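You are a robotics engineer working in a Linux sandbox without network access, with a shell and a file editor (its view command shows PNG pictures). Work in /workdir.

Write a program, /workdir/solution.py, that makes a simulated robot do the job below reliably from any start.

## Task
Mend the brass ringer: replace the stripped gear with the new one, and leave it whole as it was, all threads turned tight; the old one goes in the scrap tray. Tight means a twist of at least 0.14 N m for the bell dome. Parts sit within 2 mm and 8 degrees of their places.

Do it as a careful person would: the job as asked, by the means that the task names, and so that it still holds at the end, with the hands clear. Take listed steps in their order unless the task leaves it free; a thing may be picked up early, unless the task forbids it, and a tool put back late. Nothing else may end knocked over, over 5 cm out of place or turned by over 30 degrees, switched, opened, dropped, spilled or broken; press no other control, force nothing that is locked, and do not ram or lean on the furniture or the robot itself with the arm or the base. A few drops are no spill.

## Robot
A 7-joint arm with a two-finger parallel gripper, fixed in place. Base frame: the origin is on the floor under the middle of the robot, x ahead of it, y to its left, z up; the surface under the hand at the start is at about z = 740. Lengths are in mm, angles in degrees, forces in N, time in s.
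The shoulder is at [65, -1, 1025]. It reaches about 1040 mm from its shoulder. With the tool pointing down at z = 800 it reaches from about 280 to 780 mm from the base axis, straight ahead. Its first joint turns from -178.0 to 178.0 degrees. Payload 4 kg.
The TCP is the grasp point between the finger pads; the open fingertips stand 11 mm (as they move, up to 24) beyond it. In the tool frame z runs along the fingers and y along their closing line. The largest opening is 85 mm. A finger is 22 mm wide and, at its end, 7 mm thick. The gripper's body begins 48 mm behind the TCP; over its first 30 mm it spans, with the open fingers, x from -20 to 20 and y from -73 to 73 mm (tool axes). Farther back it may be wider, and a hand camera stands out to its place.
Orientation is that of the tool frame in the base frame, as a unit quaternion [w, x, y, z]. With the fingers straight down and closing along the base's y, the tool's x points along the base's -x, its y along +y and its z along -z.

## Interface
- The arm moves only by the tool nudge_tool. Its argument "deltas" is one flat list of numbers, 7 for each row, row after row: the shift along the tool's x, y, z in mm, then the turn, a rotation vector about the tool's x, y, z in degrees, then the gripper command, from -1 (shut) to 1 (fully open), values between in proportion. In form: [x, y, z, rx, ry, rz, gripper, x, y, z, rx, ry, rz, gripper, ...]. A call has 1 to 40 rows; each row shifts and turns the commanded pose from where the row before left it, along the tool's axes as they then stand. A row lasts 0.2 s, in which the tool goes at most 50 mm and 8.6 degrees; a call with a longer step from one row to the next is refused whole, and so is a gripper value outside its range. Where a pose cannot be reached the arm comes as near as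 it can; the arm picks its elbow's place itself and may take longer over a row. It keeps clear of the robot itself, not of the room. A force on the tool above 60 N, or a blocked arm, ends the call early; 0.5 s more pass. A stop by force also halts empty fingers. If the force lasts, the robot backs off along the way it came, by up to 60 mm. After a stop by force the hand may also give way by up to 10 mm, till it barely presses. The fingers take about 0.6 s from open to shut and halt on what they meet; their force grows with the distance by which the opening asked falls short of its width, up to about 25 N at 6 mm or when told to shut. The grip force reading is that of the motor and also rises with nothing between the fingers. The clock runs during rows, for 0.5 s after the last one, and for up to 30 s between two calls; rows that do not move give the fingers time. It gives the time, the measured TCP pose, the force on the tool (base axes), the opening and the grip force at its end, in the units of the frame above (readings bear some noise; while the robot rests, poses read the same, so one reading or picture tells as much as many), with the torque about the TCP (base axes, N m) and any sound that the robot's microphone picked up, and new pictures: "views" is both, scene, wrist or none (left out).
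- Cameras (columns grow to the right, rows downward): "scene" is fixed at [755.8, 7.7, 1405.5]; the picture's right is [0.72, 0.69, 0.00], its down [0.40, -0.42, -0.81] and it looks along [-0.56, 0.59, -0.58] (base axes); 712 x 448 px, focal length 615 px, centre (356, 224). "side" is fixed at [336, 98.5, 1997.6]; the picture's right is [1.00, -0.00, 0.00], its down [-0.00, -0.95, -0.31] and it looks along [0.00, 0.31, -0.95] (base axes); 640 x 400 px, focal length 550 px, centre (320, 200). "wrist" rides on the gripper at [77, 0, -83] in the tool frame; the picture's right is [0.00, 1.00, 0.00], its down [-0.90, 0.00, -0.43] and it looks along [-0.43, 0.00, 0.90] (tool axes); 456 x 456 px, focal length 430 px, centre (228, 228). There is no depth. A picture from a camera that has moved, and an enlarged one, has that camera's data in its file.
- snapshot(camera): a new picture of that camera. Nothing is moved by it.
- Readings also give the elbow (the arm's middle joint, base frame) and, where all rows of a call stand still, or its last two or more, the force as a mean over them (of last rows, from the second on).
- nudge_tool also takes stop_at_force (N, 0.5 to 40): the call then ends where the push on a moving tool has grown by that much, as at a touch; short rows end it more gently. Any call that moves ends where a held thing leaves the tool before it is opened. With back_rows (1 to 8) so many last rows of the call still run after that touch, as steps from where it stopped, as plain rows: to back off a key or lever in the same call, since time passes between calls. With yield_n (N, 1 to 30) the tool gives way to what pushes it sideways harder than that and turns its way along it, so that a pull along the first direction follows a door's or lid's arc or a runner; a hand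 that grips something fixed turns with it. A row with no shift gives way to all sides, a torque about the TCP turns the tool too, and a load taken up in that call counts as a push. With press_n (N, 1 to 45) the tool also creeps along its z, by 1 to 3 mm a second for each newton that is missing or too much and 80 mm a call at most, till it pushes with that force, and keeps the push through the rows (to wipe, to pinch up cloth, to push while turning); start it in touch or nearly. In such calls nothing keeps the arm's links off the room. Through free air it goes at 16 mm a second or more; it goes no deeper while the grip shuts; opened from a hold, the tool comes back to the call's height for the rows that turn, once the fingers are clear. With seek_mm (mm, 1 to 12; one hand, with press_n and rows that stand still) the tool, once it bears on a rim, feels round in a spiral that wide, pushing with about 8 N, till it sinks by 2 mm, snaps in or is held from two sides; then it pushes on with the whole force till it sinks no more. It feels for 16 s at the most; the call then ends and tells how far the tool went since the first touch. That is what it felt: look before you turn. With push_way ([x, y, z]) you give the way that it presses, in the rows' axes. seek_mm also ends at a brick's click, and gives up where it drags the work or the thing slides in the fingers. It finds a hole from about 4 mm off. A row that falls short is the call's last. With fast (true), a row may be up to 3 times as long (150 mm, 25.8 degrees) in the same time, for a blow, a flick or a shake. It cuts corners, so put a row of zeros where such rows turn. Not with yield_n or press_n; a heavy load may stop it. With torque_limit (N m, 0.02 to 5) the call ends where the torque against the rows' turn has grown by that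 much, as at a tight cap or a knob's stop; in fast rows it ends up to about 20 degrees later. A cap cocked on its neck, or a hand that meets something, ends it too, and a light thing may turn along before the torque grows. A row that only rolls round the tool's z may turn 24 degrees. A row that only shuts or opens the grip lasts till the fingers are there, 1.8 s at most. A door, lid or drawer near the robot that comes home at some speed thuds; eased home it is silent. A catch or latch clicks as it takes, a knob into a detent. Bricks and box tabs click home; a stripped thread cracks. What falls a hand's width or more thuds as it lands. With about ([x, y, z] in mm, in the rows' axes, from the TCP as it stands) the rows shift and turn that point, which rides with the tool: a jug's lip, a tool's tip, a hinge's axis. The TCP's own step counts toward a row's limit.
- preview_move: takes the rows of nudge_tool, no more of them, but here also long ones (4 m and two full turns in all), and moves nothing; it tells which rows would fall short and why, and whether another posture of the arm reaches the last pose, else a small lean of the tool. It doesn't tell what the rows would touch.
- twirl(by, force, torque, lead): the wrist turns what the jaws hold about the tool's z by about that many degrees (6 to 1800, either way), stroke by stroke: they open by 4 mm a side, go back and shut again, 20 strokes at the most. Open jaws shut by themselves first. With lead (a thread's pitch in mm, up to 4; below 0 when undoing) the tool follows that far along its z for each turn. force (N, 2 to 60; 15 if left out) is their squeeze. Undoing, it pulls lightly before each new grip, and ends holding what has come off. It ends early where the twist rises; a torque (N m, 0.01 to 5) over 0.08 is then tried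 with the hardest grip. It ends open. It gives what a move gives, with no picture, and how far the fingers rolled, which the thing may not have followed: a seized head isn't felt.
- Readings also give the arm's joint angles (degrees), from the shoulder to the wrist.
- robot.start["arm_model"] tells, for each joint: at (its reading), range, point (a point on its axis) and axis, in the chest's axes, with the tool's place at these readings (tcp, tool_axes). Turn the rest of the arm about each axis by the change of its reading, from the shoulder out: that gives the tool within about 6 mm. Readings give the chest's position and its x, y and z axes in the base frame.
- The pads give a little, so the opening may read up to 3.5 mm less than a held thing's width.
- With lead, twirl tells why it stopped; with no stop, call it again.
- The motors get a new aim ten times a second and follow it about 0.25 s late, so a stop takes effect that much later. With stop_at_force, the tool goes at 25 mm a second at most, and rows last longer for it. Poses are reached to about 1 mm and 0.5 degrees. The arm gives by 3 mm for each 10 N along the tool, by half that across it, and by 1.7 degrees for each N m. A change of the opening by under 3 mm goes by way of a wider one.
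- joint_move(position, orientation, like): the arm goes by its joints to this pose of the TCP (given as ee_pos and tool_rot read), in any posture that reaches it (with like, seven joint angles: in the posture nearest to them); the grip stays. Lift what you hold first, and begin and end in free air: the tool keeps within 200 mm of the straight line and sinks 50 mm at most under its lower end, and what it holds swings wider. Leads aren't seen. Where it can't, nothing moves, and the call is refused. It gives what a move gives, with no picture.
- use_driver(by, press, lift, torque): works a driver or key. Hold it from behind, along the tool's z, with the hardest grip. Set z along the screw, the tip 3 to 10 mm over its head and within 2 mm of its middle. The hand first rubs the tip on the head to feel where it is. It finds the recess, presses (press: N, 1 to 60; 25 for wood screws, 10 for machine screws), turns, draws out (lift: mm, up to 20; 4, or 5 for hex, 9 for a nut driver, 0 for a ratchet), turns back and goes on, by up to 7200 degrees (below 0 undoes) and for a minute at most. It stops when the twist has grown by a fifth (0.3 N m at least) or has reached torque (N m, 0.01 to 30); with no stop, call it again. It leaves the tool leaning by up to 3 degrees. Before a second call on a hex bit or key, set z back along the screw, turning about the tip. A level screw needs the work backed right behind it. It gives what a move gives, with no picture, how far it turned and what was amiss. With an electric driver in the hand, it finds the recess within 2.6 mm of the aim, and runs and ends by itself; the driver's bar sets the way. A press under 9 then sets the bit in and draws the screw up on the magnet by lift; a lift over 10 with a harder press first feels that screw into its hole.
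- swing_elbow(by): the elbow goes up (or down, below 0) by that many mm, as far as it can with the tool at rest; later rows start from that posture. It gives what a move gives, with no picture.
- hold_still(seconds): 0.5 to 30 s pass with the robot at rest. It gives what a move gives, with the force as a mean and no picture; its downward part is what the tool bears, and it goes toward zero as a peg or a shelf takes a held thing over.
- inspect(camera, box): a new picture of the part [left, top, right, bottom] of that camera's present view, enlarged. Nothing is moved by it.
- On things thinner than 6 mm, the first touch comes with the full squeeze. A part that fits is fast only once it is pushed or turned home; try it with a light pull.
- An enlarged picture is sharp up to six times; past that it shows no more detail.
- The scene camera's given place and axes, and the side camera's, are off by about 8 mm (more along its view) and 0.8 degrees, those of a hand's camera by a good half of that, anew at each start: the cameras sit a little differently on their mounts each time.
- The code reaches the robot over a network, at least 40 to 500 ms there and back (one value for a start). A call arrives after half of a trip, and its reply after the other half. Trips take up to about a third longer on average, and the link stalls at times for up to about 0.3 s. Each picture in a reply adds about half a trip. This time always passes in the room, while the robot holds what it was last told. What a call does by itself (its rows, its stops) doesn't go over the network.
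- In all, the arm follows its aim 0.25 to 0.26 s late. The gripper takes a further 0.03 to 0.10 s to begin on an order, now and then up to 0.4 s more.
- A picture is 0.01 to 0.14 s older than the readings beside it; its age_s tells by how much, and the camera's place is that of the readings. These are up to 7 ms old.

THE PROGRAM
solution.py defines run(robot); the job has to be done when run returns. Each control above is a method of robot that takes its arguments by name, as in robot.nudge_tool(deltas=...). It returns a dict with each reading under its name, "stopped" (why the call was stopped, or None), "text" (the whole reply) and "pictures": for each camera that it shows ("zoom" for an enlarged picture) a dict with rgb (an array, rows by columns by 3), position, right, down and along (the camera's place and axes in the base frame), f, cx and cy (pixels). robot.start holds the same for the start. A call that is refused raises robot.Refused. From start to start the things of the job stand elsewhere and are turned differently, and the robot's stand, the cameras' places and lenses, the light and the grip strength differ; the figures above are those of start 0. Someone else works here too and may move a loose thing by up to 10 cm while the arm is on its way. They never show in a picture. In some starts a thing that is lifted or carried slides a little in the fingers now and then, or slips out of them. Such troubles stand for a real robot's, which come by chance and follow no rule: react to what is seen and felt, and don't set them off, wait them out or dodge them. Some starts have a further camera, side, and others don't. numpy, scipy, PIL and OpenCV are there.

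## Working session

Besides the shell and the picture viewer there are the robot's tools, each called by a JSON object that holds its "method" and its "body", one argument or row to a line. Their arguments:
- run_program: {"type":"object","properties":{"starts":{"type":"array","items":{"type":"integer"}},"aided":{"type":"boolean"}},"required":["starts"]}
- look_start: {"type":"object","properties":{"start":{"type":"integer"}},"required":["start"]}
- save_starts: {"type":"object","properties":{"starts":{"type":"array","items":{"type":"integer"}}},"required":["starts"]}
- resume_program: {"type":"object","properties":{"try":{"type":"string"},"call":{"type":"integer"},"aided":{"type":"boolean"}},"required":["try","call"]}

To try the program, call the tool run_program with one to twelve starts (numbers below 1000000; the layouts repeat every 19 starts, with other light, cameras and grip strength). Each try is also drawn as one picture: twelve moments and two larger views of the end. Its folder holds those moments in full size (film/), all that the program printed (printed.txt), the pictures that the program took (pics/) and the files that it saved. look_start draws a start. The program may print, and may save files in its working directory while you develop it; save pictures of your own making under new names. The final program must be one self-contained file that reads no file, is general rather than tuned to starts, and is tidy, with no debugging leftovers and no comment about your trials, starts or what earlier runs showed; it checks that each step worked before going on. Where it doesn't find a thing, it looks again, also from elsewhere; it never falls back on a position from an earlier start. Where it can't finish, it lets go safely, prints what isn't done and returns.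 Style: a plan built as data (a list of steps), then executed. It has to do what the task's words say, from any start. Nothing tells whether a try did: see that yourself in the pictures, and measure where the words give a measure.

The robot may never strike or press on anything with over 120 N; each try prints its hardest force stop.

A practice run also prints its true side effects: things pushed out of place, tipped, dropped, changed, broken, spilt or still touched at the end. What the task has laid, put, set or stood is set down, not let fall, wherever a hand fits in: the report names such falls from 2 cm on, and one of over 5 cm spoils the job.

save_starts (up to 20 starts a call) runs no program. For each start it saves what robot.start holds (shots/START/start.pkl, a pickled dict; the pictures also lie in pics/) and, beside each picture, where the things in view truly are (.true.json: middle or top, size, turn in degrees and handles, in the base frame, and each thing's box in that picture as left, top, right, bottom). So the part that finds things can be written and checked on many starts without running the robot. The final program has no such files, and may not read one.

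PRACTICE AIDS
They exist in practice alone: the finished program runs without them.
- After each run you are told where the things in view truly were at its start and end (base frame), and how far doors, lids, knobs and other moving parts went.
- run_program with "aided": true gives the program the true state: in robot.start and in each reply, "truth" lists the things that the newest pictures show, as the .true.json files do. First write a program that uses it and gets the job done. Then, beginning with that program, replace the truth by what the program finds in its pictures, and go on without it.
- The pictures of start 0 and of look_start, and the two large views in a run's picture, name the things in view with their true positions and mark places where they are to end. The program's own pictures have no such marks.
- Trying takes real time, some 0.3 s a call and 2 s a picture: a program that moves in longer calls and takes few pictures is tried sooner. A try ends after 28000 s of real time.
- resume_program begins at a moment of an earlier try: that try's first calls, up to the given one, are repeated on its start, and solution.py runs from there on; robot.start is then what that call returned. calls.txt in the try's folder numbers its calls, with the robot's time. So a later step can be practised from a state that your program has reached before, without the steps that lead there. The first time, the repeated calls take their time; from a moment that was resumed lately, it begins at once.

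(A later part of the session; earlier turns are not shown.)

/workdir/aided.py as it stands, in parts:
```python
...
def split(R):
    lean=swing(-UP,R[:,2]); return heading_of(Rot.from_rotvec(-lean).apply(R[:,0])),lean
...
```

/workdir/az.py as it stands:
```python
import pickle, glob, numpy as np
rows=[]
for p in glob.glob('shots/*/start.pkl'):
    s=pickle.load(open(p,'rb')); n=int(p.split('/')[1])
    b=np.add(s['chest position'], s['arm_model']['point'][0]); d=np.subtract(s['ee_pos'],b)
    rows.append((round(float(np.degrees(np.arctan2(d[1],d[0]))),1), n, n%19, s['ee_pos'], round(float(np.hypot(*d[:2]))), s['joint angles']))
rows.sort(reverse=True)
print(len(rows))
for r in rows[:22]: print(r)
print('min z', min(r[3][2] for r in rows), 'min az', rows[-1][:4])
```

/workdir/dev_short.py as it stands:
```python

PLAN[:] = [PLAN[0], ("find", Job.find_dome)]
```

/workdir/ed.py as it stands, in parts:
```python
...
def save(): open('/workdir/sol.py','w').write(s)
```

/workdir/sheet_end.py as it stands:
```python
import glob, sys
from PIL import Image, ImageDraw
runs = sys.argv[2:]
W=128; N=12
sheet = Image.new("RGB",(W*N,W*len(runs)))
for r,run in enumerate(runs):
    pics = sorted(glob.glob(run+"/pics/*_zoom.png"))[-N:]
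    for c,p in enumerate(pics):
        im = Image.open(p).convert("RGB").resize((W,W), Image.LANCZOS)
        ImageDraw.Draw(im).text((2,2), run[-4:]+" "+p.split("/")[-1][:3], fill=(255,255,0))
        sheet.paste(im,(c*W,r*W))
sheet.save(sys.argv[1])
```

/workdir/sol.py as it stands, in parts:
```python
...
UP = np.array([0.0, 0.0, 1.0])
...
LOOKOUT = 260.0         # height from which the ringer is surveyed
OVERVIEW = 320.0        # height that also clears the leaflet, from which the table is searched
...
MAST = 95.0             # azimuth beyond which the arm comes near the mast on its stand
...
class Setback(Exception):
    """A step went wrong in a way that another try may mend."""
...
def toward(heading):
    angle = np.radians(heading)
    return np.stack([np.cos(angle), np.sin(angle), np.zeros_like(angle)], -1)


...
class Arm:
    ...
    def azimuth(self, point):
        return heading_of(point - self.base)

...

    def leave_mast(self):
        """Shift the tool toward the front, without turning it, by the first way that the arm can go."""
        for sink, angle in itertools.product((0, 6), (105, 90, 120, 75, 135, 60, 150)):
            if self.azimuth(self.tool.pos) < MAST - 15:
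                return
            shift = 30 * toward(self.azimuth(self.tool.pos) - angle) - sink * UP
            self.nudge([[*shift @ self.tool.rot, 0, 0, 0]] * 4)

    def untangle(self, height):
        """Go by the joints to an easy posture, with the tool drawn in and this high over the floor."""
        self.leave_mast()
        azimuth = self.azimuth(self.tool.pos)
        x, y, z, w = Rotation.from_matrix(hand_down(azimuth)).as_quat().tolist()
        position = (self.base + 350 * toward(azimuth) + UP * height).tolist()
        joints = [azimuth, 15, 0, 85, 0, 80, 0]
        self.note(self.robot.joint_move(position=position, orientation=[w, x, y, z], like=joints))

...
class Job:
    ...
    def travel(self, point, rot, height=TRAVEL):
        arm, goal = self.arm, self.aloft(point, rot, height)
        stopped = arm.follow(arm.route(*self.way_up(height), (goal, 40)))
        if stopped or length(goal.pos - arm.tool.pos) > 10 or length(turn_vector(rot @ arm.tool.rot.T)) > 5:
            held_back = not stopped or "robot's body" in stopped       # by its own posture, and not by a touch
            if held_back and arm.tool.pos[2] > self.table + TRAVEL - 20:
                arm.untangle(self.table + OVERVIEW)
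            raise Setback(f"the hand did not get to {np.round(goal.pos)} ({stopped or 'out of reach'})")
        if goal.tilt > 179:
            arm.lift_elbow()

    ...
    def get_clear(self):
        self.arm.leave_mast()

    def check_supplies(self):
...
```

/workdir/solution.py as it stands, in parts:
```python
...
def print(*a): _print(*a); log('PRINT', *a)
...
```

```bash
cd /workdir && python3 az.py | head -20
```

```text
44
(113.7, 6060, 18, [-99.4, 362.7, 1103.4], 397, [71.8, 20.1, -60.1, 81.8, 17.3, 87.9, 49.0])
(111.6, 6042, 0, [-84.9, 366.6, 1069.0], 394, [73.1, 18.4, -52.4, 87.8, 14.6, 81.0, 53.6])
(104.5, 2008, 13, [-36.9, 374.5, 1108.0], 387, [86.3, 11.3, -22.7, 83.4, 4.4, 86.2, 71.1])
(102.6, 4008, 18, [-23.8, 375.4, 1117.9], 385, [89.7, 10.4, -15.9, 82.1, 2.9, 87.8, 74.5])
(101.6, 4009, 0, [-16.9, 375.9, 1121.9], 384, [93.8, 9.9, -9.4, 81.8, 1.6, 88.5, 76.9])
(101.4, 6052, 10, [-15.5, 376.2, 1085.0], 384, [91.2, 10.5, -12.3, 87.9, 2.2, 81.9, 76.4])
(100.2, 6017, 13, [-7.9, 376.1, 1125.5], 382, [98.6, 9.3, -1.7, 81.7, 0.3, 89.0, 79.6])
(99.5, 6080, 0, [-3.2, 376.4, 1120.2], 382, [98.7, 9.3, -0.8, 82.6, 0.1, 88.1, 80.5])
(99.3, 6074, 13, [-11.9, 439.1, 1062.3], 445, [93.1, 19.1, -8.8, 80.6, 2.9, 80.5, 78.2])
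(98.8, 4022, 13, [1.7, 376.2, 1123.7], 381, [98.0, 9.1, -0.7, 82.2, 0.1, 88.7, 81.2])
(98.7, 6056, 14, [2.7, 376.3, 1072.2], 381, [98.2, 9.8, -0.3, 90.8, 0.0, 79.4, 81.5])
(97.0, 14, 14, [3.8, 459.7, 1041.3], 463, [94.0, 21.9, -4.2, 80.1, 1.6, 78.1, 81.7])
(96.1, 6014, 10, [10.4, 459.6, 1044.2], 462, [95.6, 21.5, -0.6, 79.9, 0.2, 78.5, 83.7])
(93.9, 6037, 14, [34.8, 374.5, 1125.6], 376, [92.9, 8.4, -1.0, 82.7, 0.1, 88.8, 86.1])
(91.4, 6055, 13, [51.2, 372.9, 1084.4], 373, [90.4, 8.5, -0.9, 90.2, 0.1, 81.3, 88.7])
(88.8, 10, 10, [69.6, 454.3, 1045.7], 454, [88.7, 20.4, 0.2, 81.4, -0.1, 78.2, 91.4])
(74.4, 0, 0, [178.2, 424.1, 1069.3], 440, [74.5, 17.9, 0.4, 80.6, -0.1, 81.5, 105.8])
(70.4, 6004, 0, [177.6, 331.3, 1119.5], 352, [70.4, 5.2, 0.1, 87.5, 0.0, 87.3, 109.7])
(67.2, 6033, 10, [227.7, 399.3, 1017.1], 433, [64.3, 18.7, -3.8, 89.2, 1.3, 72.1, 111.7])
```

{"method": "run_program", "body": {
  "starts": [6060,6042,2008,4008,4009,6052,6017,6080,6074,4022,6056,6037],
  "aided": true
}}

```text
start 6060: the program ran to its end; ended at 11 s after 9 calls; force stops 0; side effects: none; picture: runs/062_start6060/film.png
truly, at the start (base frame, mm): new gear middle [168.0, 388.0, 746.0], turned -95.0 degrees; bell dome middle [230.0, 468.0, 826.0], turned 0.0 degrees; scrap tray top [406.0, 461.0, 744.0], turned -115.0 degrees
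truly, at the end (base frame, mm): new gear middle [168.0, 388.0, 746.0], turned -95.0 degrees; bell dome middle [230.0, 468.0, 826.0], turned 0.0 degrees; scrap tray top [406.0, 461.0, 744.0], turned -115.0 degrees; leaflet middle [230.0, 644.0, 873.0], turned 0.0 degrees; scrap tray middle [406.0, 461.0, 754.0], turned -115.0 degrees
The ringer is mended.

start 6042: the program ran to its end; ended at 11 s after 9 calls; force stops 0; side effects: none; picture: runs/062_start6042/film.png
truly, at the start (base frame, mm): new gear middle [302.0, 490.0, 746.0], turned 43.0 degrees; bell dome middle [280.0, 568.0, 826.0], turned 0.0 degrees; scrap tray top [485.0, 533.0, 744.0], turned 0.0 degrees; address label middle [-390.0, 223.0, 815.0], turned 0.0 degrees; label feeder middle [-390.0, 249.0, 777.0], turned 0.0 degrees
truly, at the end (base frame, mm): new gear middle [302.0, 490.0, 746.0], turned 43.0 degrees; bell dome middle [280.0, 568.0, 826.0], turned 0.0 degrees; scrap tray top [485.0, 533.0, 744.0], turned 0.0 degrees; leaflet middle [293.0, 744.0, 873.0], turned -1.0 degrees; scrap tray middle [485.0, 533.0, 754.0], turned 0.0 degrees
The ringer is mended.

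start 2008: the program ran to its end; ended at 8 s after 8 calls; force stops 0; side effects: none; picture: runs/062_start2008/film.png
truly, at the start (base frame, mm): new gear middle [322.0, 368.0, 746.0], turned -74.0 degrees; bell dome middle [280.0, 468.0, 826.0], turned 0.0 degrees; scrap tray top [418.0, 400.0, 744.0], turned 80.0 degrees
truly, at the end (base frame, mm): new gear middle [322.0, 368.0, 746.0], turned -74.0 degrees; bell dome middle [280.0, 468.0, 826.0], turned 0.0 degrees; scrap tray top [418.0, 400.0, 744.0], turned 80.0 degrees; leaflet middle [279.0, 626.0, 873.0], turned -3.0 degrees; scrap tray middle [418.0, 400.0, 754.0], turned 80.0 degrees
The ringer is mended.

start 4008: the program ran to its end; ended at 25 s after 12 calls; force stops 0; side effects: none; picture: runs/062_start4008/film.png
truly, at the start (base frame, mm): new gear middle [168.0, 388.0, 746.0], turned -95.0 degrees; bell dome middle [230.0, 468.0, 826.0], turned 0.0 degrees; scrap tray top [406.0, 461.0, 744.0], turned -115.0 degrees
truly, at the end (base frame, mm): new gear middle [168.0, 388.0, 746.0], turned -95.0 degrees; bell dome middle [230.0, 468.0, 826.0], turned 0.0 degrees; scrap tray top [406.0, 461.0, 744.0], turned -115.0 degrees; leaflet middle [230.0, 644.0, 873.0], turned 0.0 degrees; scrap tray middle [406.0, 461.0, 754.0], turned -115.0 degrees
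find: the hand did not get to [ 246.  431. 1060.] (out of reach)
The ringer is mended.

start 4009: the program ran to its end; ended at 13 s after 15 calls; force stops 0; side effects: none; picture: runs/062_start4009/film.png
truly, at the start (base frame, mm): new gear middle [302.0, 490.0, 746.0], turned 43.0 degrees; bell dome middle [280.0, 568.0, 826.0], turned 0.0 degrees; scrap tray top [485.0, 533.0, 744.0], turned 0.0 degrees
truly, at the end (base frame, mm): new gear middle [302.0, 490.0, 746.0], turned 43.0 degrees; bell dome middle [280.0, 568.0, 826.0], turned 0.0 degrees; scrap tray top [485.0, 533.0, 744.0], turned 0.0 degrees; leaflet middle [293.0, 744.0, 873.0], turned -1.0 degrees; scrap tray middle [485.0, 533.0, 754.0], turned 0.0 degrees
The ringer is mended.

start 6052: the program ran to its end; ended at 7 s after 8 calls; force stops 0; side effects: none; picture: runs/062_start6052/film.png
truly, at the start (base frame, mm): new gear middle [320.0, 378.0, 746.0], turned -22.0 degrees; bell dome middle [230.0, 468.0, 826.0], turned 0.0 degrees; scrap tray top [435.0, 433.0, 744.0], turned 0.0 degrees; leaflet middle [230.0, 644.0, 873.0], turned 0.0 degrees
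truly, at the end (base frame, mm): new gear middle [320.0, 378.0, 746.0], turned -22.0 degrees; bell dome middle [230.0, 468.0, 826.0], turned 0.0 degrees; scrap tray top [435.0, 433.0, 744.0], turned 0.0 degrees; leaflet middle [230.0, 644.0, 873.0], turned 0.0 degrees; scrap tray middle [435.0, 433.0, 754.0], turned 0.0 degrees
The ringer is mended.

start 6017: the program ran to its end; ended at 7 s after 8 calls; force stops 0; side effects: none; picture: runs/062_start6017/film.png
truly, at the start (base frame, mm): new gear middle [322.0, 368.0, 746.0], turned -74.0 degrees; bell dome middle [280.0, 468.0, 826.0], turned 0.0 degrees; scrap tray top [418.0, 400.0, 744.0], turned 80.0 degrees
truly, at the end (base frame, mm): new gear middle [322.0, 368.0, 746.0], turned -74.0 degrees; bell dome middle [280.0, 468.0, 826.0], turned 0.0 degrees; scrap tray top [418.0, 400.0, 744.0], turned 80.0 degrees; leaflet middle [279.0, 626.0, 873.0], turned -3.0 degrees; scrap tray middle [418.0, 400.0, 754.0], turned 80.0 degrees
The ringer is mended.

start 6080: the program ran to its end; ended at 9 s after 8 calls; force stops 0; side effects: none; picture: runs/062_start6080/film.png
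truly, at the start (base frame, mm): new gear middle [302.0, 490.0, 746.0], turned 43.0 degrees; bell dome middle [280.0, 568.0, 826.0], turned 0.0 degrees; scrap tray top [485.0, 533.0, 744.0], turned 0.0 degrees
truly, at the end (base frame, mm): new gear middle [302.0, 490.0, 746.0], turned 43.0 degrees; bell dome middle [280.0, 568.0, 826.0], turned 0.0 degrees; scrap tray top [485.0, 533.0, 744.0], turned 0.0 degrees; leaflet middle [293.0, 744.0, 873.0], turned -1.0 degrees; scrap tray middle [485.0, 533.0, 754.0], turned 0.0 degrees
The ringer is mended.

start 6074: the program ran to its end; ended at 7 s after 8 calls; force stops 0; side effects: none; picture: runs/062_start6074/film.png
truly, at the start (base frame, mm): new gear middle [322.0, 368.0, 746.0], turned -74.0 degrees; bell dome middle [280.0, 468.0, 826.0], turned 0.0 degrees; scrap tray top [418.0, 400.0, 744.0], turned 80.0 degrees; leaflet middle [279.0, 626.0, 873.0], turned -3.0 degrees
truly, at the end (base frame, mm): new gear middle [322.0, 368.0, 746.0], turned -74.0 degrees; bell dome middle [280.0, 468.0, 826.0], turned 0.0 degrees; scrap tray top [418.0, 400.0, 744.0], turned 80.0 degrees; leaflet middle [279.0, 626.0, 873.0], turned -3.0 degrees; scrap tray middle [418.0, 400.0, 754.0], turned 80.0 degrees
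The ringer is mended.

start 4022: the program ran to its end; ended at 8 s after 8 calls; force stops 0; side effects: none; picture: runs/062_start4022/film.png
truly, at the start (base frame, mm): new gear middle [322.0, 368.0, 746.0], turned -74.0 degrees; bell dome middle [280.0, 468.0, 826.0], turned 0.0 degrees; scrap tray top [418.0, 400.0, 744.0], turned 80.0 degrees
truly, at the end (base frame, mm): new gear middle [322.0, 368.0, 746.0], turned -74.0 degrees; bell dome middle [280.0, 468.0, 826.0], turned 0.0 degrees; scrap tray top [418.0, 400.0, 744.0], turned 80.0 degrees; leaflet middle [279.0, 626.0, 873.0], turned -3.0 degrees; scrap tray middle [418.0, 400.0, 754.0], turned 80.0 degrees
The ringer is mended.

start 6056: the program ran to its end; ended at 7 s after 8 calls; force stops 0; side effects: none; picture: runs/062_start6056/film.png
truly, at the start (base frame, mm): new gear middle [362.0, 299.0, 746.0], turned 59.0 degrees; bell dome middle [330.0, 418.0, 826.0], turned 0.0 degrees; scrap tray top [535.0, 383.0, 744.0], turned 0.0 degrees; leaflet middle [306.0, 589.0, 873.0], turned 1.0 degrees
truly, at the end (base frame, mm): new gear middle [362.0, 299.0, 746.0], turned 59.0 degrees; bell dome middle [330.0, 418.0, 826.0], turned 0.0 degrees; scrap tray top [535.0, 383.0, 744.0], turned 0.0 degrees; leaflet middle [306.0, 589.0, 873.0], turned 1.0 degrees; scrap tray middle [535.0, 383.0, 754.0], turned 0.0 degrees
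The ringer is mended.

start 6037: the program ran to its end; ended at 7 s after 7 calls; force stops 0; side effects: none; picture: runs/062_start6037/film.png
truly, at the start (base frame, mm): new gear middle [362.0, 298.0, 746.0], turned 59.0 degrees; bell dome middle [330.0, 418.0, 826.0], turned 0.0 degrees; scrap tray top [535.0, 383.0, 744.0], turned 0.0 degrees
truly, at the end (base frame, mm): new gear middle [362.0, 298.0, 746.0], turned 59.0 degrees; bell dome middle [330.0, 418.0, 826.0], turned 0.0 degrees; scrap tray top [535.0, 383.0, 744.0], turned 0.0 degrees; leaflet middle [306.0, 589.0, 873.0], turned 1.0 degrees; scrap tray middle [535.0, 383.0, 754.0], turned 0.0 degrees
The ringer is mended.
```

```bash
cd /workdir && for d in runs/060_*; do echo "## $d"; grep -E '^  #[0-9]+ [0-9]|PRINT|=====' $d/log.txt | cut -c1-200; done
```

```text
## runs/060_*grep: runs/060_*/log.txt: No such file or directory
```

```bash
cd /workdir && for d in runs/062_*; do echo "## $d"; grep -E '^  #[0-9]+ [0-9]|PRINT' $d/log.txt | grep -v mended | cut -c1-190; done
```

```text
## runs/062_start2008
  #1 1.4 nudge 4  [83.4, 372.9, 1108.7] F [0.2, -0.2, -0.4] Tz 0.02 gap 85.3 j7 90.8 j3 -17.6  
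  #2 3.1 nudge 4  [203.7, 366.1, 1108.4] F [0.6, -0.1, 0.1] Tz -0.03 gap 85.3 j7 109.0 j3 -12.4  
  #5 6.0 nudge 4  [292.8, 441.6, 1059.2] F [-0.5, -0.5, 0.5] Tz -0.01 gap 85.3 j7 134.0 j3 -12.0  
  #7 7.5 nudge 3  [262.5, 517.6, 1060.9] F [-0.9, -0.3, -0.8] Tz -0.05 gap 85.3 j7 127.2 j3 -12.5  
## runs/062_start4008
  #1 1.4 nudge 4  [37.9, 373.8, 1118.5] F [0.0, -0.6, -0.5] Tz -0.02 gap 85.3 j7 85.5 j3 -8.1  
  #2 4.6 nudge 4  [157.6, 377.1, 1119.5] F [0.9, -0.7, -0.1] Tz 0.03 gap 85.3 j7 114.5 j3 46.0  
  #5 8.1 nudge 4  [172.9, 389.7, 1108.7] F [0.0, 1.0, -0.3] Tz 0.03 gap 85.3 j7 122.7 j3 44.9  
  #6 15.4 joint 0 {'position': [157.41404247216084, 336.19931162589626, 1060.0], 'orientation': [0.0, 0.7993873032982921, 0.600816061141415, 0.0], 'like': [73.85673220890315, 15, 0, 85, 0, 8
PRINT find: the hand did not get to [ 246.  431. 1060.] (out of reach)
  #9 22.1 nudge 17  [247.2, 429.3, 1060.5] F [-0.5, 0.8, 0.4] Tz 0.01 gap 85.3 j7 131.5 j3 -20.6  
  #11 24.4 nudge 3  [212.1, 503.5, 1059.3] F [-0.6, -0.1, -0.2] Tz 0.01 gap 85.3 j7 124.4 j3 -19.2  
## runs/062_start4009
  #1 0.8 nudge 4  [-16.9, 375.8, 1122.1] F [0.0, -0.4, 0.0] Tz 0.01 gap 85.1 j7 76.8 j3 -9.6  stopped in row 1: the arm was blocked (arm near the robot's body); the commanded pose is n
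  #2 1.5 nudge 4  [-17.1, 375.8, 1121.9] F [0.3, 0.0, -0.4] Tz 0.01 gap 85.1 j7 76.8 j3 -9.6  stopped in row 1: the arm was blocked (arm near the robot's body); the commanded pose is n
  #3 2.4 nudge 4  [-14.4, 374.4, 1121.5] F [-0.1, 0.0, 0.0] Tz -0.01 gap 85.1 j7 77.1 j3 -10.0  stopped in row 2: the arm was blocked (arm near the robot's body); the commanded pose is n
  #4 3.2 nudge 4  [-14.7, 374.5, 1121.3] F [0.0, 0.7, 0.0] Tz -0.03 gap 85.1 j7 77.0 j3 -10.1  stopped in row 1: the arm was blocked (arm near the robot's body); the commanded pose is n
  #5 4.0 nudge 4  [-10.5, 371.5, 1121.7] F [-0.5, 0.5, 0.5] Tz -0.01 gap 85.1 j7 77.7 j3 -9.9  
  #6 4.9 nudge 4  [-6.9, 374.5, 1121.5] F [0.2, 0.3, -0.3] Tz -0.02 gap 85.1 j7 78.3 j3 -9.7  
  #7 5.7 nudge 4  [-2.5, 370.2, 1121.9] F [-0.4, 0.5, 0.7] Tz -0.02 gap 85.1 j7 79.0 j3 -9.6  
  #8 7.3 nudge 4  [116.7, 358.7, 1097.3] F [-0.8, 0.3, 0.4] Tz -0.03 gap 85.1 j7 98.7 j3 -3.9  
  #9 8.9 nudge 4  [234.6, 340.6, 1073.5] F [0.9, -0.4, 0.2] Tz -0.02 gap 85.1 j7 117.7 j3 1.7  
  #12 11.8 nudge 5  [279.4, 525.2, 1060.2] F [0.7, -0.1, 0.5] Tz -0.03 gap 85.1 j7 137.4 j3 -1.4  
  #14 13.0 nudge 2  [243.8, 589.2, 1060.8] F [0.9, -0.7, 0.7] Tz 0.03 gap 85.1 j7 132.5 j3 0.5  
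## runs/062_start4022
  #1 1.6 nudge 4  [122.2, 362.6, 1124.5] F [-0.6, 1.0, -0.5] Tz -0.03 gap 85.2 j7 100.6 j3 4.6  
  #2 3.1 nudge 4  [238.6, 343.3, 1126.2] F [0.2, 0.4, -0.2] Tz -0.01 gap 85.2 j7 119.6 j3 9.9  
  #5 6.3 nudge 3  [283.6, 424.2, 1057.2] F [-0.4, 0.3, -1.5] Tz 0.0 gap 85.2 j7 141.8 j3 10.0  
  #7 7.9 nudge 3  [252.9, 498.5, 1057.6] F [0.4, -0.8, 0.2] Tz 0.01 gap 85.2 j7 135.2 j3 10.0  
## runs/062_start6017
  #1 1.5 nudge 4  [111.7, 365.6, 1126.3] F [-0.4, 0.1, 0.0] Tz 0.0 gap 85.3 j7 98.8 j3 3.5  
  #2 2.9 nudge 4  [231.2, 351.6, 1125.5] F [1.4, 0.9, -0.1] Tz 0.01 gap 85.3 j7 118.0 j3 8.8  
  #5 5.7 nudge 4  [283.8, 438.1, 1060.8] F [0.6, -0.7, 0.4] Tz -0.03 gap 85.3 j7 141.1 j3 8.0  
  #7 7.0 nudge 3  [254.4, 515.0, 1060.1] F [0.1, 0.2, 1.0] Tz -0.01 gap 85.3 j7 134.7 j3 8.1  
## runs/062_start6037
  #1 1.6 nudge 4  [151.6, 350.6, 1126.0] F [0.8, -0.6, 0.3] Tz -0.01 gap 85.2 j7 105.5 j3 4.7  
  #4 5.0 nudge 6  [332.3, 396.0, 1059.0] F [-0.4, 0.1, -0.3] Tz 0.01 gap 85.2 j7 141.8 j3 9.2  
  #6 6.6 nudge 3  [313.0, 474.0, 1059.6] F [-0.2, 0.0, -0.2] Tz 0.02 gap 85.2 j7 135.6 j3 9.5  
## runs/062_start6042
  #1 1.5 nudge 4  [33.8, 380.5, 1070.0] F [-1.0, 0.5, 1.1] Tz -0.05 gap 85.5 j7 73.3 j3 -51.0  
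  #2 3.0 nudge 4  [151.9, 389.0, 1069.9] F [-0.2, 0.0, 0.0] Tz 0.0 gap 85.5 j7 89.9 j3 -48.2  
  #5 6.5 nudge 5  [289.7, 516.9, 1060.2] F [-0.9, 0.3, -1.5] Tz -0.02 gap 85.5 j7 121.4 j3 -46.1  
  #6 8.9 swing 0 {'by': 200} [289.2, 516.7, 1060.9] F [-1.1, -0.3, -0.1] Tz 0.03 gap 85.5 j7 136.6 j3 -3.0  
  #8 10.4 nudge 2  [259.0, 583.1, 1059.2] F [1.3, -0.7, -0.6] Tz 0.02 gap 85.5 j7 131.9 j3 -3.5  
## runs/062_start6052
  #1 1.4 nudge 4  [103.3, 369.4, 1085.8] F [0.0, 0.0, 0.1] Tz -0.04 gap 85.4 j7 98.6 j3 9.5  
  #2 2.9 nudge 4  [222.7, 354.5, 1085.8] F [0.3, 0.3, -0.5] Tz -0.02 gap 85.4 j7 117.8 j3 14.4  
  #5 5.4 nudge 3  [271.6, 422.5, 1059.8] F [-0.3, 0.0, 0.4] Tz -0.03 gap 85.4 j7 143.3 j3 13.4  
  #7 6.7 nudge 3  [241.7, 497.6, 1059.6] F [-0.4, 0.2, 1.4] Tz 0.01 gap 85.4 j7 135.9 j3 11.1  
## runs/062_start6056
  #1 1.4 nudge 4  [123.1, 363.7, 1072.7] F [0.8, 0.9, 0.9] Tz 0.01 gap 85.2 j7 101.0 j3 4.8  
  #2 2.8 nudge 4  [240.5, 342.2, 1071.6] F [0.1, 0.6, 0.4] Tz -0.02 gap 85.2 j7 121.0 j3 13.7  
  #5 5.1 nudge 3  [323.5, 389.3, 1061.5] F [0.4, -0.2, -0.6] Tz 0.01 gap 85.2 j7 142.8 j3 11.9  
  #7 6.4 nudge 3  [303.5, 466.3, 1061.4] F [0.7, -0.5, 0.1] Tz -0.02 gap 85.2 j7 136.3 j3 12.1  
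## runs/062_start6060
  #1 1.4 nudge 4  [19.4, 381.1, 1103.7] F [0.3, -0.3, -0.2] Tz 0.0 gap 85.3 j7 68.2 j3 -60.3  
  #2 2.7 nudge 4  [139.1, 393.8, 1104.4] F [0.4, 0.1, -0.3] Tz 0.0 gap 85.3 j7 84.5 j3 -58.4  
  #5 5.8 nudge 4  [263.2, 431.2, 1060.0] F [-0.2, 0.1, 0.3] Tz -0.03 gap 85.3 j7 115.0 j3 -59.2  
  #6 8.4 swing 0 {'by': 200} [263.3, 431.2, 1060.0] F [0.4, 0.3, -0.7] Tz -0.01 gap 85.3 j7 136.2 j3 -6.5  
  #8 10.4 nudge 3  [232.2, 504.9, 1060.3] F [0.4, -0.5, -0.9] Tz 0.01 gap 85.3 j7 129.1 j3 -7.8  
## runs/062_start6074
  #1 1.4 nudge 4  [109.1, 427.5, 1062.4] F [0.3, 0.0, -0.1] Tz 0.01 gap 85.0 j7 94.9 j3 -6.7  
  #2 2.8 nudge 4  [227.4, 413.5, 1062.4] F [0.1, -0.4, -0.3] Tz -0.03 gap 85.0 j7 111.9 j3 -1.5  
  #5 5.7 nudge 3  [293.2, 444.5, 1060.6] F [-0.2, -0.7, 1.3] Tz 0.02 gap 85.0 j7 136.5 j3 -5.0  
  #7 7.1 nudge 3  [262.6, 519.1, 1059.7] F [0.0, 0.7, -0.4] Tz 0.01 gap 85.0 j7 130.4 j3 -3.8  
## runs/062_start6080
  #1 0.9 nudge 4  [15.3, 373.5, 1119.4] F [0.6, -0.3, -0.3] Tz 0.02 gap 85.1 j7 83.4 j3 -0.1  
  #2 2.8 nudge 4  [135.9, 388.7, 1120.5] F [0.2, -1.0, -1.2] Tz -0.01 gap 85.1 j7 105.9 j3 22.5  
  #5 6.8 nudge 6  [292.0, 545.7, 1062.9] F [0.6, 0.9, -0.1] Tz 0.0 gap 85.1 j7 143.4 j3 17.9  
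  #7 8.2 nudge 2  [250.3, 589.1, 1060.9] F [0.1, 1.3, -0.4] Tz 0.06 gap 85.1 j7 136.9 j3 16.9  
```

```bash
cd /workdir && cat > e8.py <<'EOF'
import sys; sys.path.insert(0,'/workdir'); from ed import *
rep('''    def leave_mast(self):
''','''    def leave_mast(self, lowest):
''')
rep('''            shift = 30 * toward(self.azimuth(self.tool.pos) - angle) - sink * UP
''','''            shift = 30 * toward(self.azimuth(self.tool.pos) - angle) - sink * (self.tool.pos[2] > lowest) * UP
''')
rep('''        self.leave_mast()
        azimuth''','''        azimuth''')
rep('''                arm.untangle(self.table + OVERVIEW)
''','''                arm.leave_mast(self.table + LOOKOUT)
                arm.untangle(self.table + OVERVIEW)
''')
rep('''        self.arm.leave_mast()
''','''        self.arm.leave_mast(self.table + LOOKOUT)
        if self.arm.azimuth(self.arm.tool.pos) > MAST:
            raise Setback("the arm is still held back by the mast")
''')
save()
EOF
python3 e8.py && diff sol_v8.py sol.py; cat sol.py dev_short.py dev_tail.py > solution.py; awk 'length>120' sol.py | wc -l; grep -n "leave_mast\|untangle" sol.py
```

```text
796c796
<     def leave_mast(self):
---
>     def leave_mast(self, lowest):
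801c801
<             shift = 30 * toward(self.azimuth(self.tool.pos) - angle) - sink * UP
---
>             shift = 30 * toward(self.azimuth(self.tool.pos) - angle) - sink * (self.tool.pos[2] > lowest) * UP
806d805
<         self.leave_mast()
894c893,895
<             if not stopped and arm.tool.pos[2] > self.table + TRAVEL - 20:
---
>             held_back = not stopped or "robot's body" in stopped       # by its own posture, and not by a touch
>             if held_back and arm.tool.pos[2] > self.table + TRAVEL - 20:
>                 arm.leave_mast(self.table + LOOKOUT)
1360a1362,1366
>     def get_clear(self):
>         self.arm.leave_mast(self.table + LOOKOUT)
>         if self.arm.azimuth(self.arm.tool.pos) > MAST:
>             raise Setback("the arm is still held back by the mast")
> 
1528a1535
>     ("move away from the robot's mast", Job.get_clear),
0
796:    def leave_mast(self, lowest):
804:    def untangle(self, height):
895:                arm.leave_mast(self.table + LOOKOUT)
896:                arm.untangle(self.table + OVERVIEW)
1363:        self.arm.leave_mast(self.table + LOOKOUT)
```

{"method": "run_program", "body": {
  "starts": [4008,4009,6014,14],
  "aided": true
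}}

```text
start 4008: the program ran to its end; ended at 25 s after 12 calls; force stops 0; side effects: none; picture: runs/063_start4008/film.png
truly, at the start (base frame, mm): new gear middle [168.0, 388.0, 746.0], turned -95.0 degrees; bell dome middle [230.0, 468.0, 826.0], turned 0.0 degrees; scrap tray top [406.0, 461.0, 744.0], turned -115.0 degrees
truly, at the end (base frame, mm): new gear middle [168.0, 388.0, 746.0], turned -95.0 degrees; bell dome middle [230.0, 468.0, 826.0], turned 0.0 degrees; scrap tray top [406.0, 461.0, 744.0], turned -115.0 degrees; leaflet middle [230.0, 644.0, 873.0], turned 0.0 degrees; scrap tray middle [406.0, 461.0, 754.0], turned -115.0 degrees
find: the hand did not get to [ 246.  431. 1060.] (out of reach)
The ringer is mended.

start 4009: the program ran to its end; ended at 9 s after 10 calls; force stops 0; side effects: none; picture: runs/063_start4009/film.png
truly, at the start (base frame, mm): new gear middle [302.0, 490.0, 746.0], turned 43.0 degrees; bell dome middle [280.0, 568.0, 826.0], turned 0.0 degrees; scrap tray top [485.0, 533.0, 744.0], turned 0.0 degrees
truly, at the end (base frame, mm): new gear middle [302.0, 490.0, 746.0], turned 43.0 degrees; bell dome middle [280.0, 568.0, 826.0], turned 0.0 degrees; scrap tray top [485.0, 533.0, 744.0], turned 0.0 degrees; leaflet middle [293.0, 744.0, 873.0], turned -1.0 degrees; scrap tray middle [485.0, 533.0, 754.0], turned 0.0 degrees
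The ringer is mended.

start 6014: the program ran to its end; ended at 10 s after 8 calls; force stops 0; side effects: none; picture: runs/063_start6014/film.png
truly, at the start (base frame, mm): new gear middle [320.0, 378.0, 746.0], turned -22.0 degrees; bell dome middle [230.0, 468.0, 826.0], turned 0.0 degrees; scrap tray top [435.0, 433.0, 744.0], turned 0.0 degrees; leaflet middle [230.0, 644.0, 873.0], turned 0.0 degrees
truly, at the end (base frame, mm): new gear middle [320.0, 378.0, 746.0], turned -22.0 degrees; bell dome middle [230.0, 468.0, 826.0], turned 0.0 degrees; scrap tray top [435.0, 433.0, 744.0], turned 0.0 degrees; leaflet middle [230.0, 644.0, 873.0], turned 0.0 degrees; scrap tray middle [435.0, 433.0, 754.0], turned 0.0 degrees
The ringer is mended.

start 14: the program ran to its end; ended at 10 s after 8 calls; force stops 0; side effects: none; picture: runs/063_start14/film.png
truly, at the start (base frame, mm): new gear middle [362.0, 298.0, 746.0], turned 59.0 degrees; bell dome middle [330.0, 418.0, 826.0], turned 0.0 degrees; scrap tray top [535.0, 383.0, 744.0], turned 0.0 degrees; leaflet middle [306.0, 589.0, 873.0], turned 1.0 degrees
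truly, at the end (base frame, mm): new gear middle [362.0, 298.0, 746.0], turned 59.0 degrees; bell dome middle [330.0, 418.0, 826.0], turned 0.0 degrees; scrap tray top [535.0, 383.0, 744.0], turned 0.0 degrees; leaflet middle [306.0, 589.0, 873.0], turned 1.0 degrees; scrap tray middle [535.0, 383.0, 754.0], turned 0.0 degrees
The ringer is mended.
```

```bash
cd /workdir && cp sol.py solution.py && cp sol.py sol_v9.py && python3 -c "import solution; print(len(solution.PLAN))" && grep -n "open(\|truth\|pickle" solution.py
```

```text
12
```

{"method": "run_program", "body": {
  "starts": [5000,5001,5002,5003,5004,5005,5006,5007,5008,5009,5010,5011]
}}

```text
start 5000: the program ran to its end; ended at 498 s after 201 calls; force stops 0; side effects: none; picture: runs/064_start5000/film.png
truly, at the start (base frame, mm): new gear middle [271.0, 391.0, 746.0], turned -52.0 degrees; bell dome middle [330.0, 418.0, 826.0], turned 0.0 degrees; scrap tray top [427.0, 355.0, 744.0], turned -34.0 degrees; leaflet middle [398.0, 576.0, 873.0], turned 1.0 degrees; scrap tray middle [427.0, 355.0, 754.0], turned -34.0 degrees
truly, at the end (base frame, mm): new gear middle [345.0, 418.0, 812.0], turned 111.0 degrees; bell dome middle [330.0, 418.0, 826.0], turned 37.0 degrees; stripped gear middle [428.0, 354.0, 750.0], turned 30.0 degrees; scrap tray top [427.0, 355.0, 744.0], turned -34.0 degrees; leaflet middle [398.0, 576.0, 873.0], turned 1.0 degrees; scrap tray middle [427.0, 355.0, 754.0], turned -34.0 degrees; swarf magnet middle [695.0, 353.0, 751.0], turned 0.0 degrees
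The ringer is mended.

start 5001: the program ran to its end; ended at 472 s after 182 calls; force stops 0; side effects: none; picture: runs/064_start5001/film.png
truly, at the start (base frame, mm): new gear middle [249.0, -321.0, 746.0], turned 150.0 degrees; bell dome middle [368.0, -330.0, 826.0], turned -90.0 degrees; scrap tray top [351.0, -475.0, 744.0], turned -40.0 degrees; leaflet middle [543.0, -338.0, 873.0], turned -90.0 degrees
truly, at the end (base frame, mm): new gear middle [368.0, -345.0, 812.0], turned 150.0 degrees; bell dome middle [368.0, -330.0, 826.0], turned -26.0 degrees; stripped gear middle [352.0, -472.0, 750.0], turned -105.0 degrees; scrap tray top [351.0, -475.0, 744.0], turned -40.0 degrees; leaflet middle [543.0, -338.0, 873.0], turned -90.0 degrees; scrap tray middle [351.0, -475.0, 754.0], turned -40.0 degrees
The ringer is mended.

start 5002: the program ran to its end; ended at 492 s after 193 calls; force stops 0; side effects: none; picture: runs/064_start5002/film.png
truly, at the start (base frame, mm): new gear middle [238.0, 457.0, 746.0], turned -73.0 degrees; bell dome middle [330.0, 418.0, 826.0], turned 0.0 degrees; scrap tray top [463.0, 335.0, 744.0], turned -42.0 degrees; scrap tray middle [463.0, 335.0, 754.0], turned -42.0 degrees
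truly, at the end (base frame, mm): new gear middle [346.0, 418.0, 812.0], turned -72.0 degrees; bell dome middle [330.0, 418.0, 826.0], turned 71.0 degrees; stripped gear middle [461.0, 335.0, 750.0], turned 30.0 degrees; scrap tray top [463.0, 335.0, 744.0], turned -42.0 degrees; leaflet middle [369.0, 593.0, 873.0], turned 2.0 degrees; scrap tray middle [463.0, 335.0, 754.0], turned -42.0 degrees; swarf magnet middle [695.0, 353.0, 751.0], turned 0.0 degrees
The ringer is mended.

start 5003: the program ran to its end; ended at 514 s after 187 calls; force stops 0; side effects: none; picture: runs/064_start5003/film.png
truly, at the start (base frame, mm): new gear middle [461.0, 402.0, 746.0], turned 57.0 degrees; bell dome middle [330.0, 518.0, 826.0], turned 0.0 degrees; scrap tray top [535.0, 483.0, 744.0], turned 0.0 degrees; leaflet middle [399.0, 692.0, 873.0], turned 2.0 degrees; scrap tray middle [535.0, 483.0, 754.0], turned 0.0 degrees
truly, at the end (base frame, mm): new gear middle [346.0, 518.0, 812.0], turned 57.0 degrees; bell dome middle [330.0, 518.0, 826.0], turned 59.0 degrees; stripped gear middle [538.0, 484.0, 750.0], turned -75.0 degrees; scrap tray top [535.0, 483.0, 744.0], turned 0.0 degrees; leaflet middle [399.0, 692.0, 873.0], turned 2.0 degrees; scrap tray middle [535.0, 483.0, 754.0], turned 0.0 degrees; swarf magnet middle [695.0, 453.0, 751.0], turned 0.0 degrees
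The ringer is mended.

start 5004: the program ran to its end; ended at 507 s after 179 calls; force stops 0; side effects: none; picture: runs/064_start5004/film.png
truly, at the start (base frame, mm): new gear middle [517.0, 52.0, 746.0], turned 122.0 degrees; bell dome middle [529.0, 133.0, 826.0], turned -45.0 degrees; scrap tray top [618.0, -24.0, 744.0], turned 11.0 degrees; leaflet middle [640.0, 275.0, 873.0], turned -45.0 degrees; scrap tray middle [618.0, -24.0, 754.0], turned 11.0 degrees
truly, at the end (base frame, mm): new gear middle [540.0, 122.0, 812.0], turned 168.0 degrees; bell dome middle [529.0, 133.0, 826.0], turned 18.0 degrees; stripped gear middle [617.0, -24.0, 750.0], turned -57.0 degrees; scrap tray top [618.0, -24.0, 744.0], turned 11.0 degrees; leaflet middle [640.0, 275.0, 873.0], turned -45.0 degrees; scrap tray middle [618.0, -24.0, 754.0], turned 11.0 degrees; swarf magnet middle [741.0, -171.0, 751.0], turned -45.0 degrees
The ringer is mended.

start 5005: the program ran to its end; ended at 522 s after 188 calls; force stops 0; side effects: none; picture: runs/064_start5005/film.png
truly, at the start (base frame, mm): new gear middle [162.0, 410.0, 746.0], turned 142.0 degrees; bell dome middle [280.0, 518.0, 826.0], turned 0.0 degrees; scrap tray top [472.0, 520.0, 744.0], turned -9.0 degrees; leaflet middle [388.0, 691.0, 873.0], turned -1.0 degrees; scrap tray middle [472.0, 520.0, 754.0], turned -9.0 degrees
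truly, at the end (base frame, mm): new gear middle [296.0, 518.0, 812.0], turned 143.0 degrees; bell dome middle [280.0, 518.0, 826.0], turned 64.0 degrees; stripped gear middle [471.0, 519.0, 750.0], turned -75.0 degrees; scrap tray top [472.0, 520.0, 744.0], turned -9.0 degrees; leaflet middle [388.0, 691.0, 873.0], turned -1.0 degrees; scrap tray middle [472.0, 520.0, 754.0], turned -9.0 degrees; swarf magnet middle [645.0, 453.0, 751.0], turned 0.0 degrees
The ringer is mended.

start 5006: the program ran to its end; ended at 483 s after 190 calls; force stops 0; side effects: none; picture: runs/064_start5006/film.png
truly, at the start (base frame, mm): new gear middle [232.0, 411.0, 746.0], turned -95.0 degrees; bell dome middle [230.0, 518.0, 826.0], turned 0.0 degrees; scrap tray top [335.0, 519.0, 744.0], turned 119.0 degrees
truly, at the end (base frame, mm): bell dome middle [230.0, 518.0, 826.0], turned 38.0 degrees; stripped gear middle [334.0, 519.0, 750.0], turned 15.0 degrees; scrap tray top [335.0, 519.0, 744.0], turned 119.0 degrees; leaflet middle [230.0, 694.0, 873.0], turned 0.0 degrees; scrap tray middle [335.0, 519.0, 754.0], turned 119.0 degrees; swarf magnet middle [595.0, 453.0, 751.0], turned 0.0 degrees
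The ringer is mended.

start 5007: the program ran to its end; ended at 506 s after 198 calls; force stops 0; side effects: none; picture: runs/064_start5007/film.png
truly, at the start (base frame, mm): new gear middle [320.0, 378.0, 746.0], turned -22.0 degrees; bell dome middle [230.0, 468.0, 826.0], turned 0.0 degrees; scrap tray top [435.0, 433.0, 744.0], turned 0.0 degrees
truly, at the end (base frame, mm): new gear middle [246.0, 468.0, 812.0], turned -23.0 degrees; bell dome middle [230.0, 468.0, 826.0], turned 40.0 degrees; stripped gear middle [433.0, 433.0, 750.0], turned -75.0 degrees; scrap tray top [435.0, 433.0, 744.0], turned 0.0 degrees; leaflet middle [230.0, 644.0, 873.0], turned 0.0 degrees; scrap tray middle [435.0, 433.0, 754.0], turned 0.0 degrees; swarf magnet middle [595.0, 403.0, 751.0], turned 0.0 degrees
The ringer is mended.

start 5008: the program ran to its end; ended at 500 s after 177 calls; force stops 0; side effects: none; picture: runs/064_start5008/film.png
truly, at the start (base frame, mm): new gear middle [386.0, 495.0, 746.0], turned 116.0 degrees; bell dome middle [380.0, 568.0, 826.0], turned 0.0 degrees; scrap tray top [562.0, 560.0, 744.0], turned 123.0 degrees
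truly, at the end (base frame, mm): new gear middle [396.0, 568.0, 812.0], turned -153.0 degrees; bell dome middle [380.0, 568.0, 826.0], turned 60.0 degrees; stripped gear middle [564.0, 563.0, 750.0], turned 15.0 degrees; scrap tray top [562.0, 560.0, 744.0], turned 123.0 degrees; leaflet middle [398.0, 744.0, 873.0], turned 1.0 degrees; scrap tray middle [562.0, 560.0, 754.0], turned 123.0 degrees; swarf magnet middle [745.0, 503.0, 751.0], turned 0.0 degrees
The ringer is mended.

start 5009: the program ran to its end; ended at 504 s after 199 calls; force stops 0; side effects: none; picture: runs/064_start5009/film.png
truly, at the start (base frame, mm): new gear middle [310.0, 332.0, 746.0], turned -142.0 degrees; bell dome middle [330.0, 418.0, 826.0], turned 0.0 degrees; scrap tray top [535.0, 383.0, 744.0], turned 0.0 degrees; leaflet middle [344.0, 572.0, 873.0], turned -1.0 degrees; scrap tray middle [535.0, 383.0, 754.0], turned 0.0 degrees
truly, at the end (base frame, mm): new gear middle [346.0, 418.0, 812.0], turned -173.0 degrees; bell dome middle [330.0, 418.0, 826.0], turned 62.0 degrees; stripped gear middle [537.0, 383.0, 750.0], turned -75.0 degrees; scrap tray top [535.0, 383.0, 744.0], turned 0.0 degrees; leaflet middle [344.0, 572.0, 873.0], turned -1.0 degrees; scrap tray middle [535.0, 383.0, 754.0], turned 0.0 degrees; swarf magnet middle [695.0, 353.0, 751.0], turned 0.0 degrees
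put the dome on and screw it tight: the dome is no longer where it was
The ringer is mended.

start 5010: the program ran to its end; ended at 486 s after 180 calls; force stops 0; side effects: none; picture: runs/064_start5010/film.png
truly, at the start (base frame, mm): new gear middle [322.0, 368.0, 746.0], turned -74.0 degrees; bell dome middle [280.0, 468.0, 826.0], turned 0.0 degrees; scrap tray top [418.0, 400.0, 744.0], turned 80.0 degrees; scrap tray middle [418.0, 400.0, 754.0], turned 80.0 degrees; leaflet middle [279.0, 626.0, 873.0], turned -3.0 degrees; swarf magnet middle [645.0, 403.0, 751.0], turned 0.0 degrees
truly, at the end (base frame, mm): new gear middle [296.0, 468.0, 812.0], turned -44.0 degrees; bell dome middle [280.0, 468.0, 826.0], turned 88.0 degrees; stripped gear middle [417.0, 400.0, 750.0], turned -15.0 degrees; scrap tray top [418.0, 400.0, 744.0], turned 80.0 degrees; leaflet middle [279.0, 626.0, 873.0], turned -3.0 degrees; scrap tray middle [418.0, 400.0, 754.0], turned 80.0 degrees
The ringer is mended.

start 5011: the program ran to its end; ended at 499 s after 189 calls; force stops 0; side effects: none; picture: runs/064_start5011/film.png
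truly, at the start (base frame, mm): new gear middle [362.0, 298.0, 746.0], turned 59.0 degrees; bell dome middle [330.0, 418.0, 826.0], turned 0.0 degrees; scrap tray top [535.0, 383.0, 744.0], turned 0.0 degrees
truly, at the end (base frame, mm): new gear middle [346.0, 418.0, 812.0], turned 73.0 degrees; bell dome middle [330.0, 418.0, 826.0], turned 67.0 degrees; stripped gear middle [535.0, 383.0, 750.0], turned -75.0 degrees; scrap tray top [535.0, 383.0, 744.0], turned 0.0 degrees; leaflet middle [306.0, 589.0, 873.0], turned 1.0 degrees; scrap tray middle [535.0, 383.0, 754.0], turned 0.0 degrees; swarf magnet middle [695.0, 353.0, 751.0], turned 0.0 degrees
The ringer is mended.
```

```bash
cd /workdir && python3 sheet_end.py end_e.png runs/064_start500[0-5] && python3 sheet_end.py end_f.png runs/064_start500[6-9] runs/064_start501[01] && python3 - <<'EOF'
import glob
from PIL import Image, ImageDraw
pics = sorted(glob.glob("/workdir/runs/064_start5006/pics/*.png"))[-18:]
W=240
sheet = Image.new("RGB",(W*6,W*3))
for i,p in enumerate(pics):
    im = Image.open(p).convert("RGB").resize((W,W), Image.LANCZOS)
    ImageDraw.Draw(im).text((2,2), p.split("/")[-1], fill=(255,255,0))
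    sheet.paste(im,((i%6)*W,(i//6)*W))
sheet.save("/workdir/end_5006.png")
EOF
cmp solution.py runs/064_start5006/solution.py && echo same
```

```text
same
```

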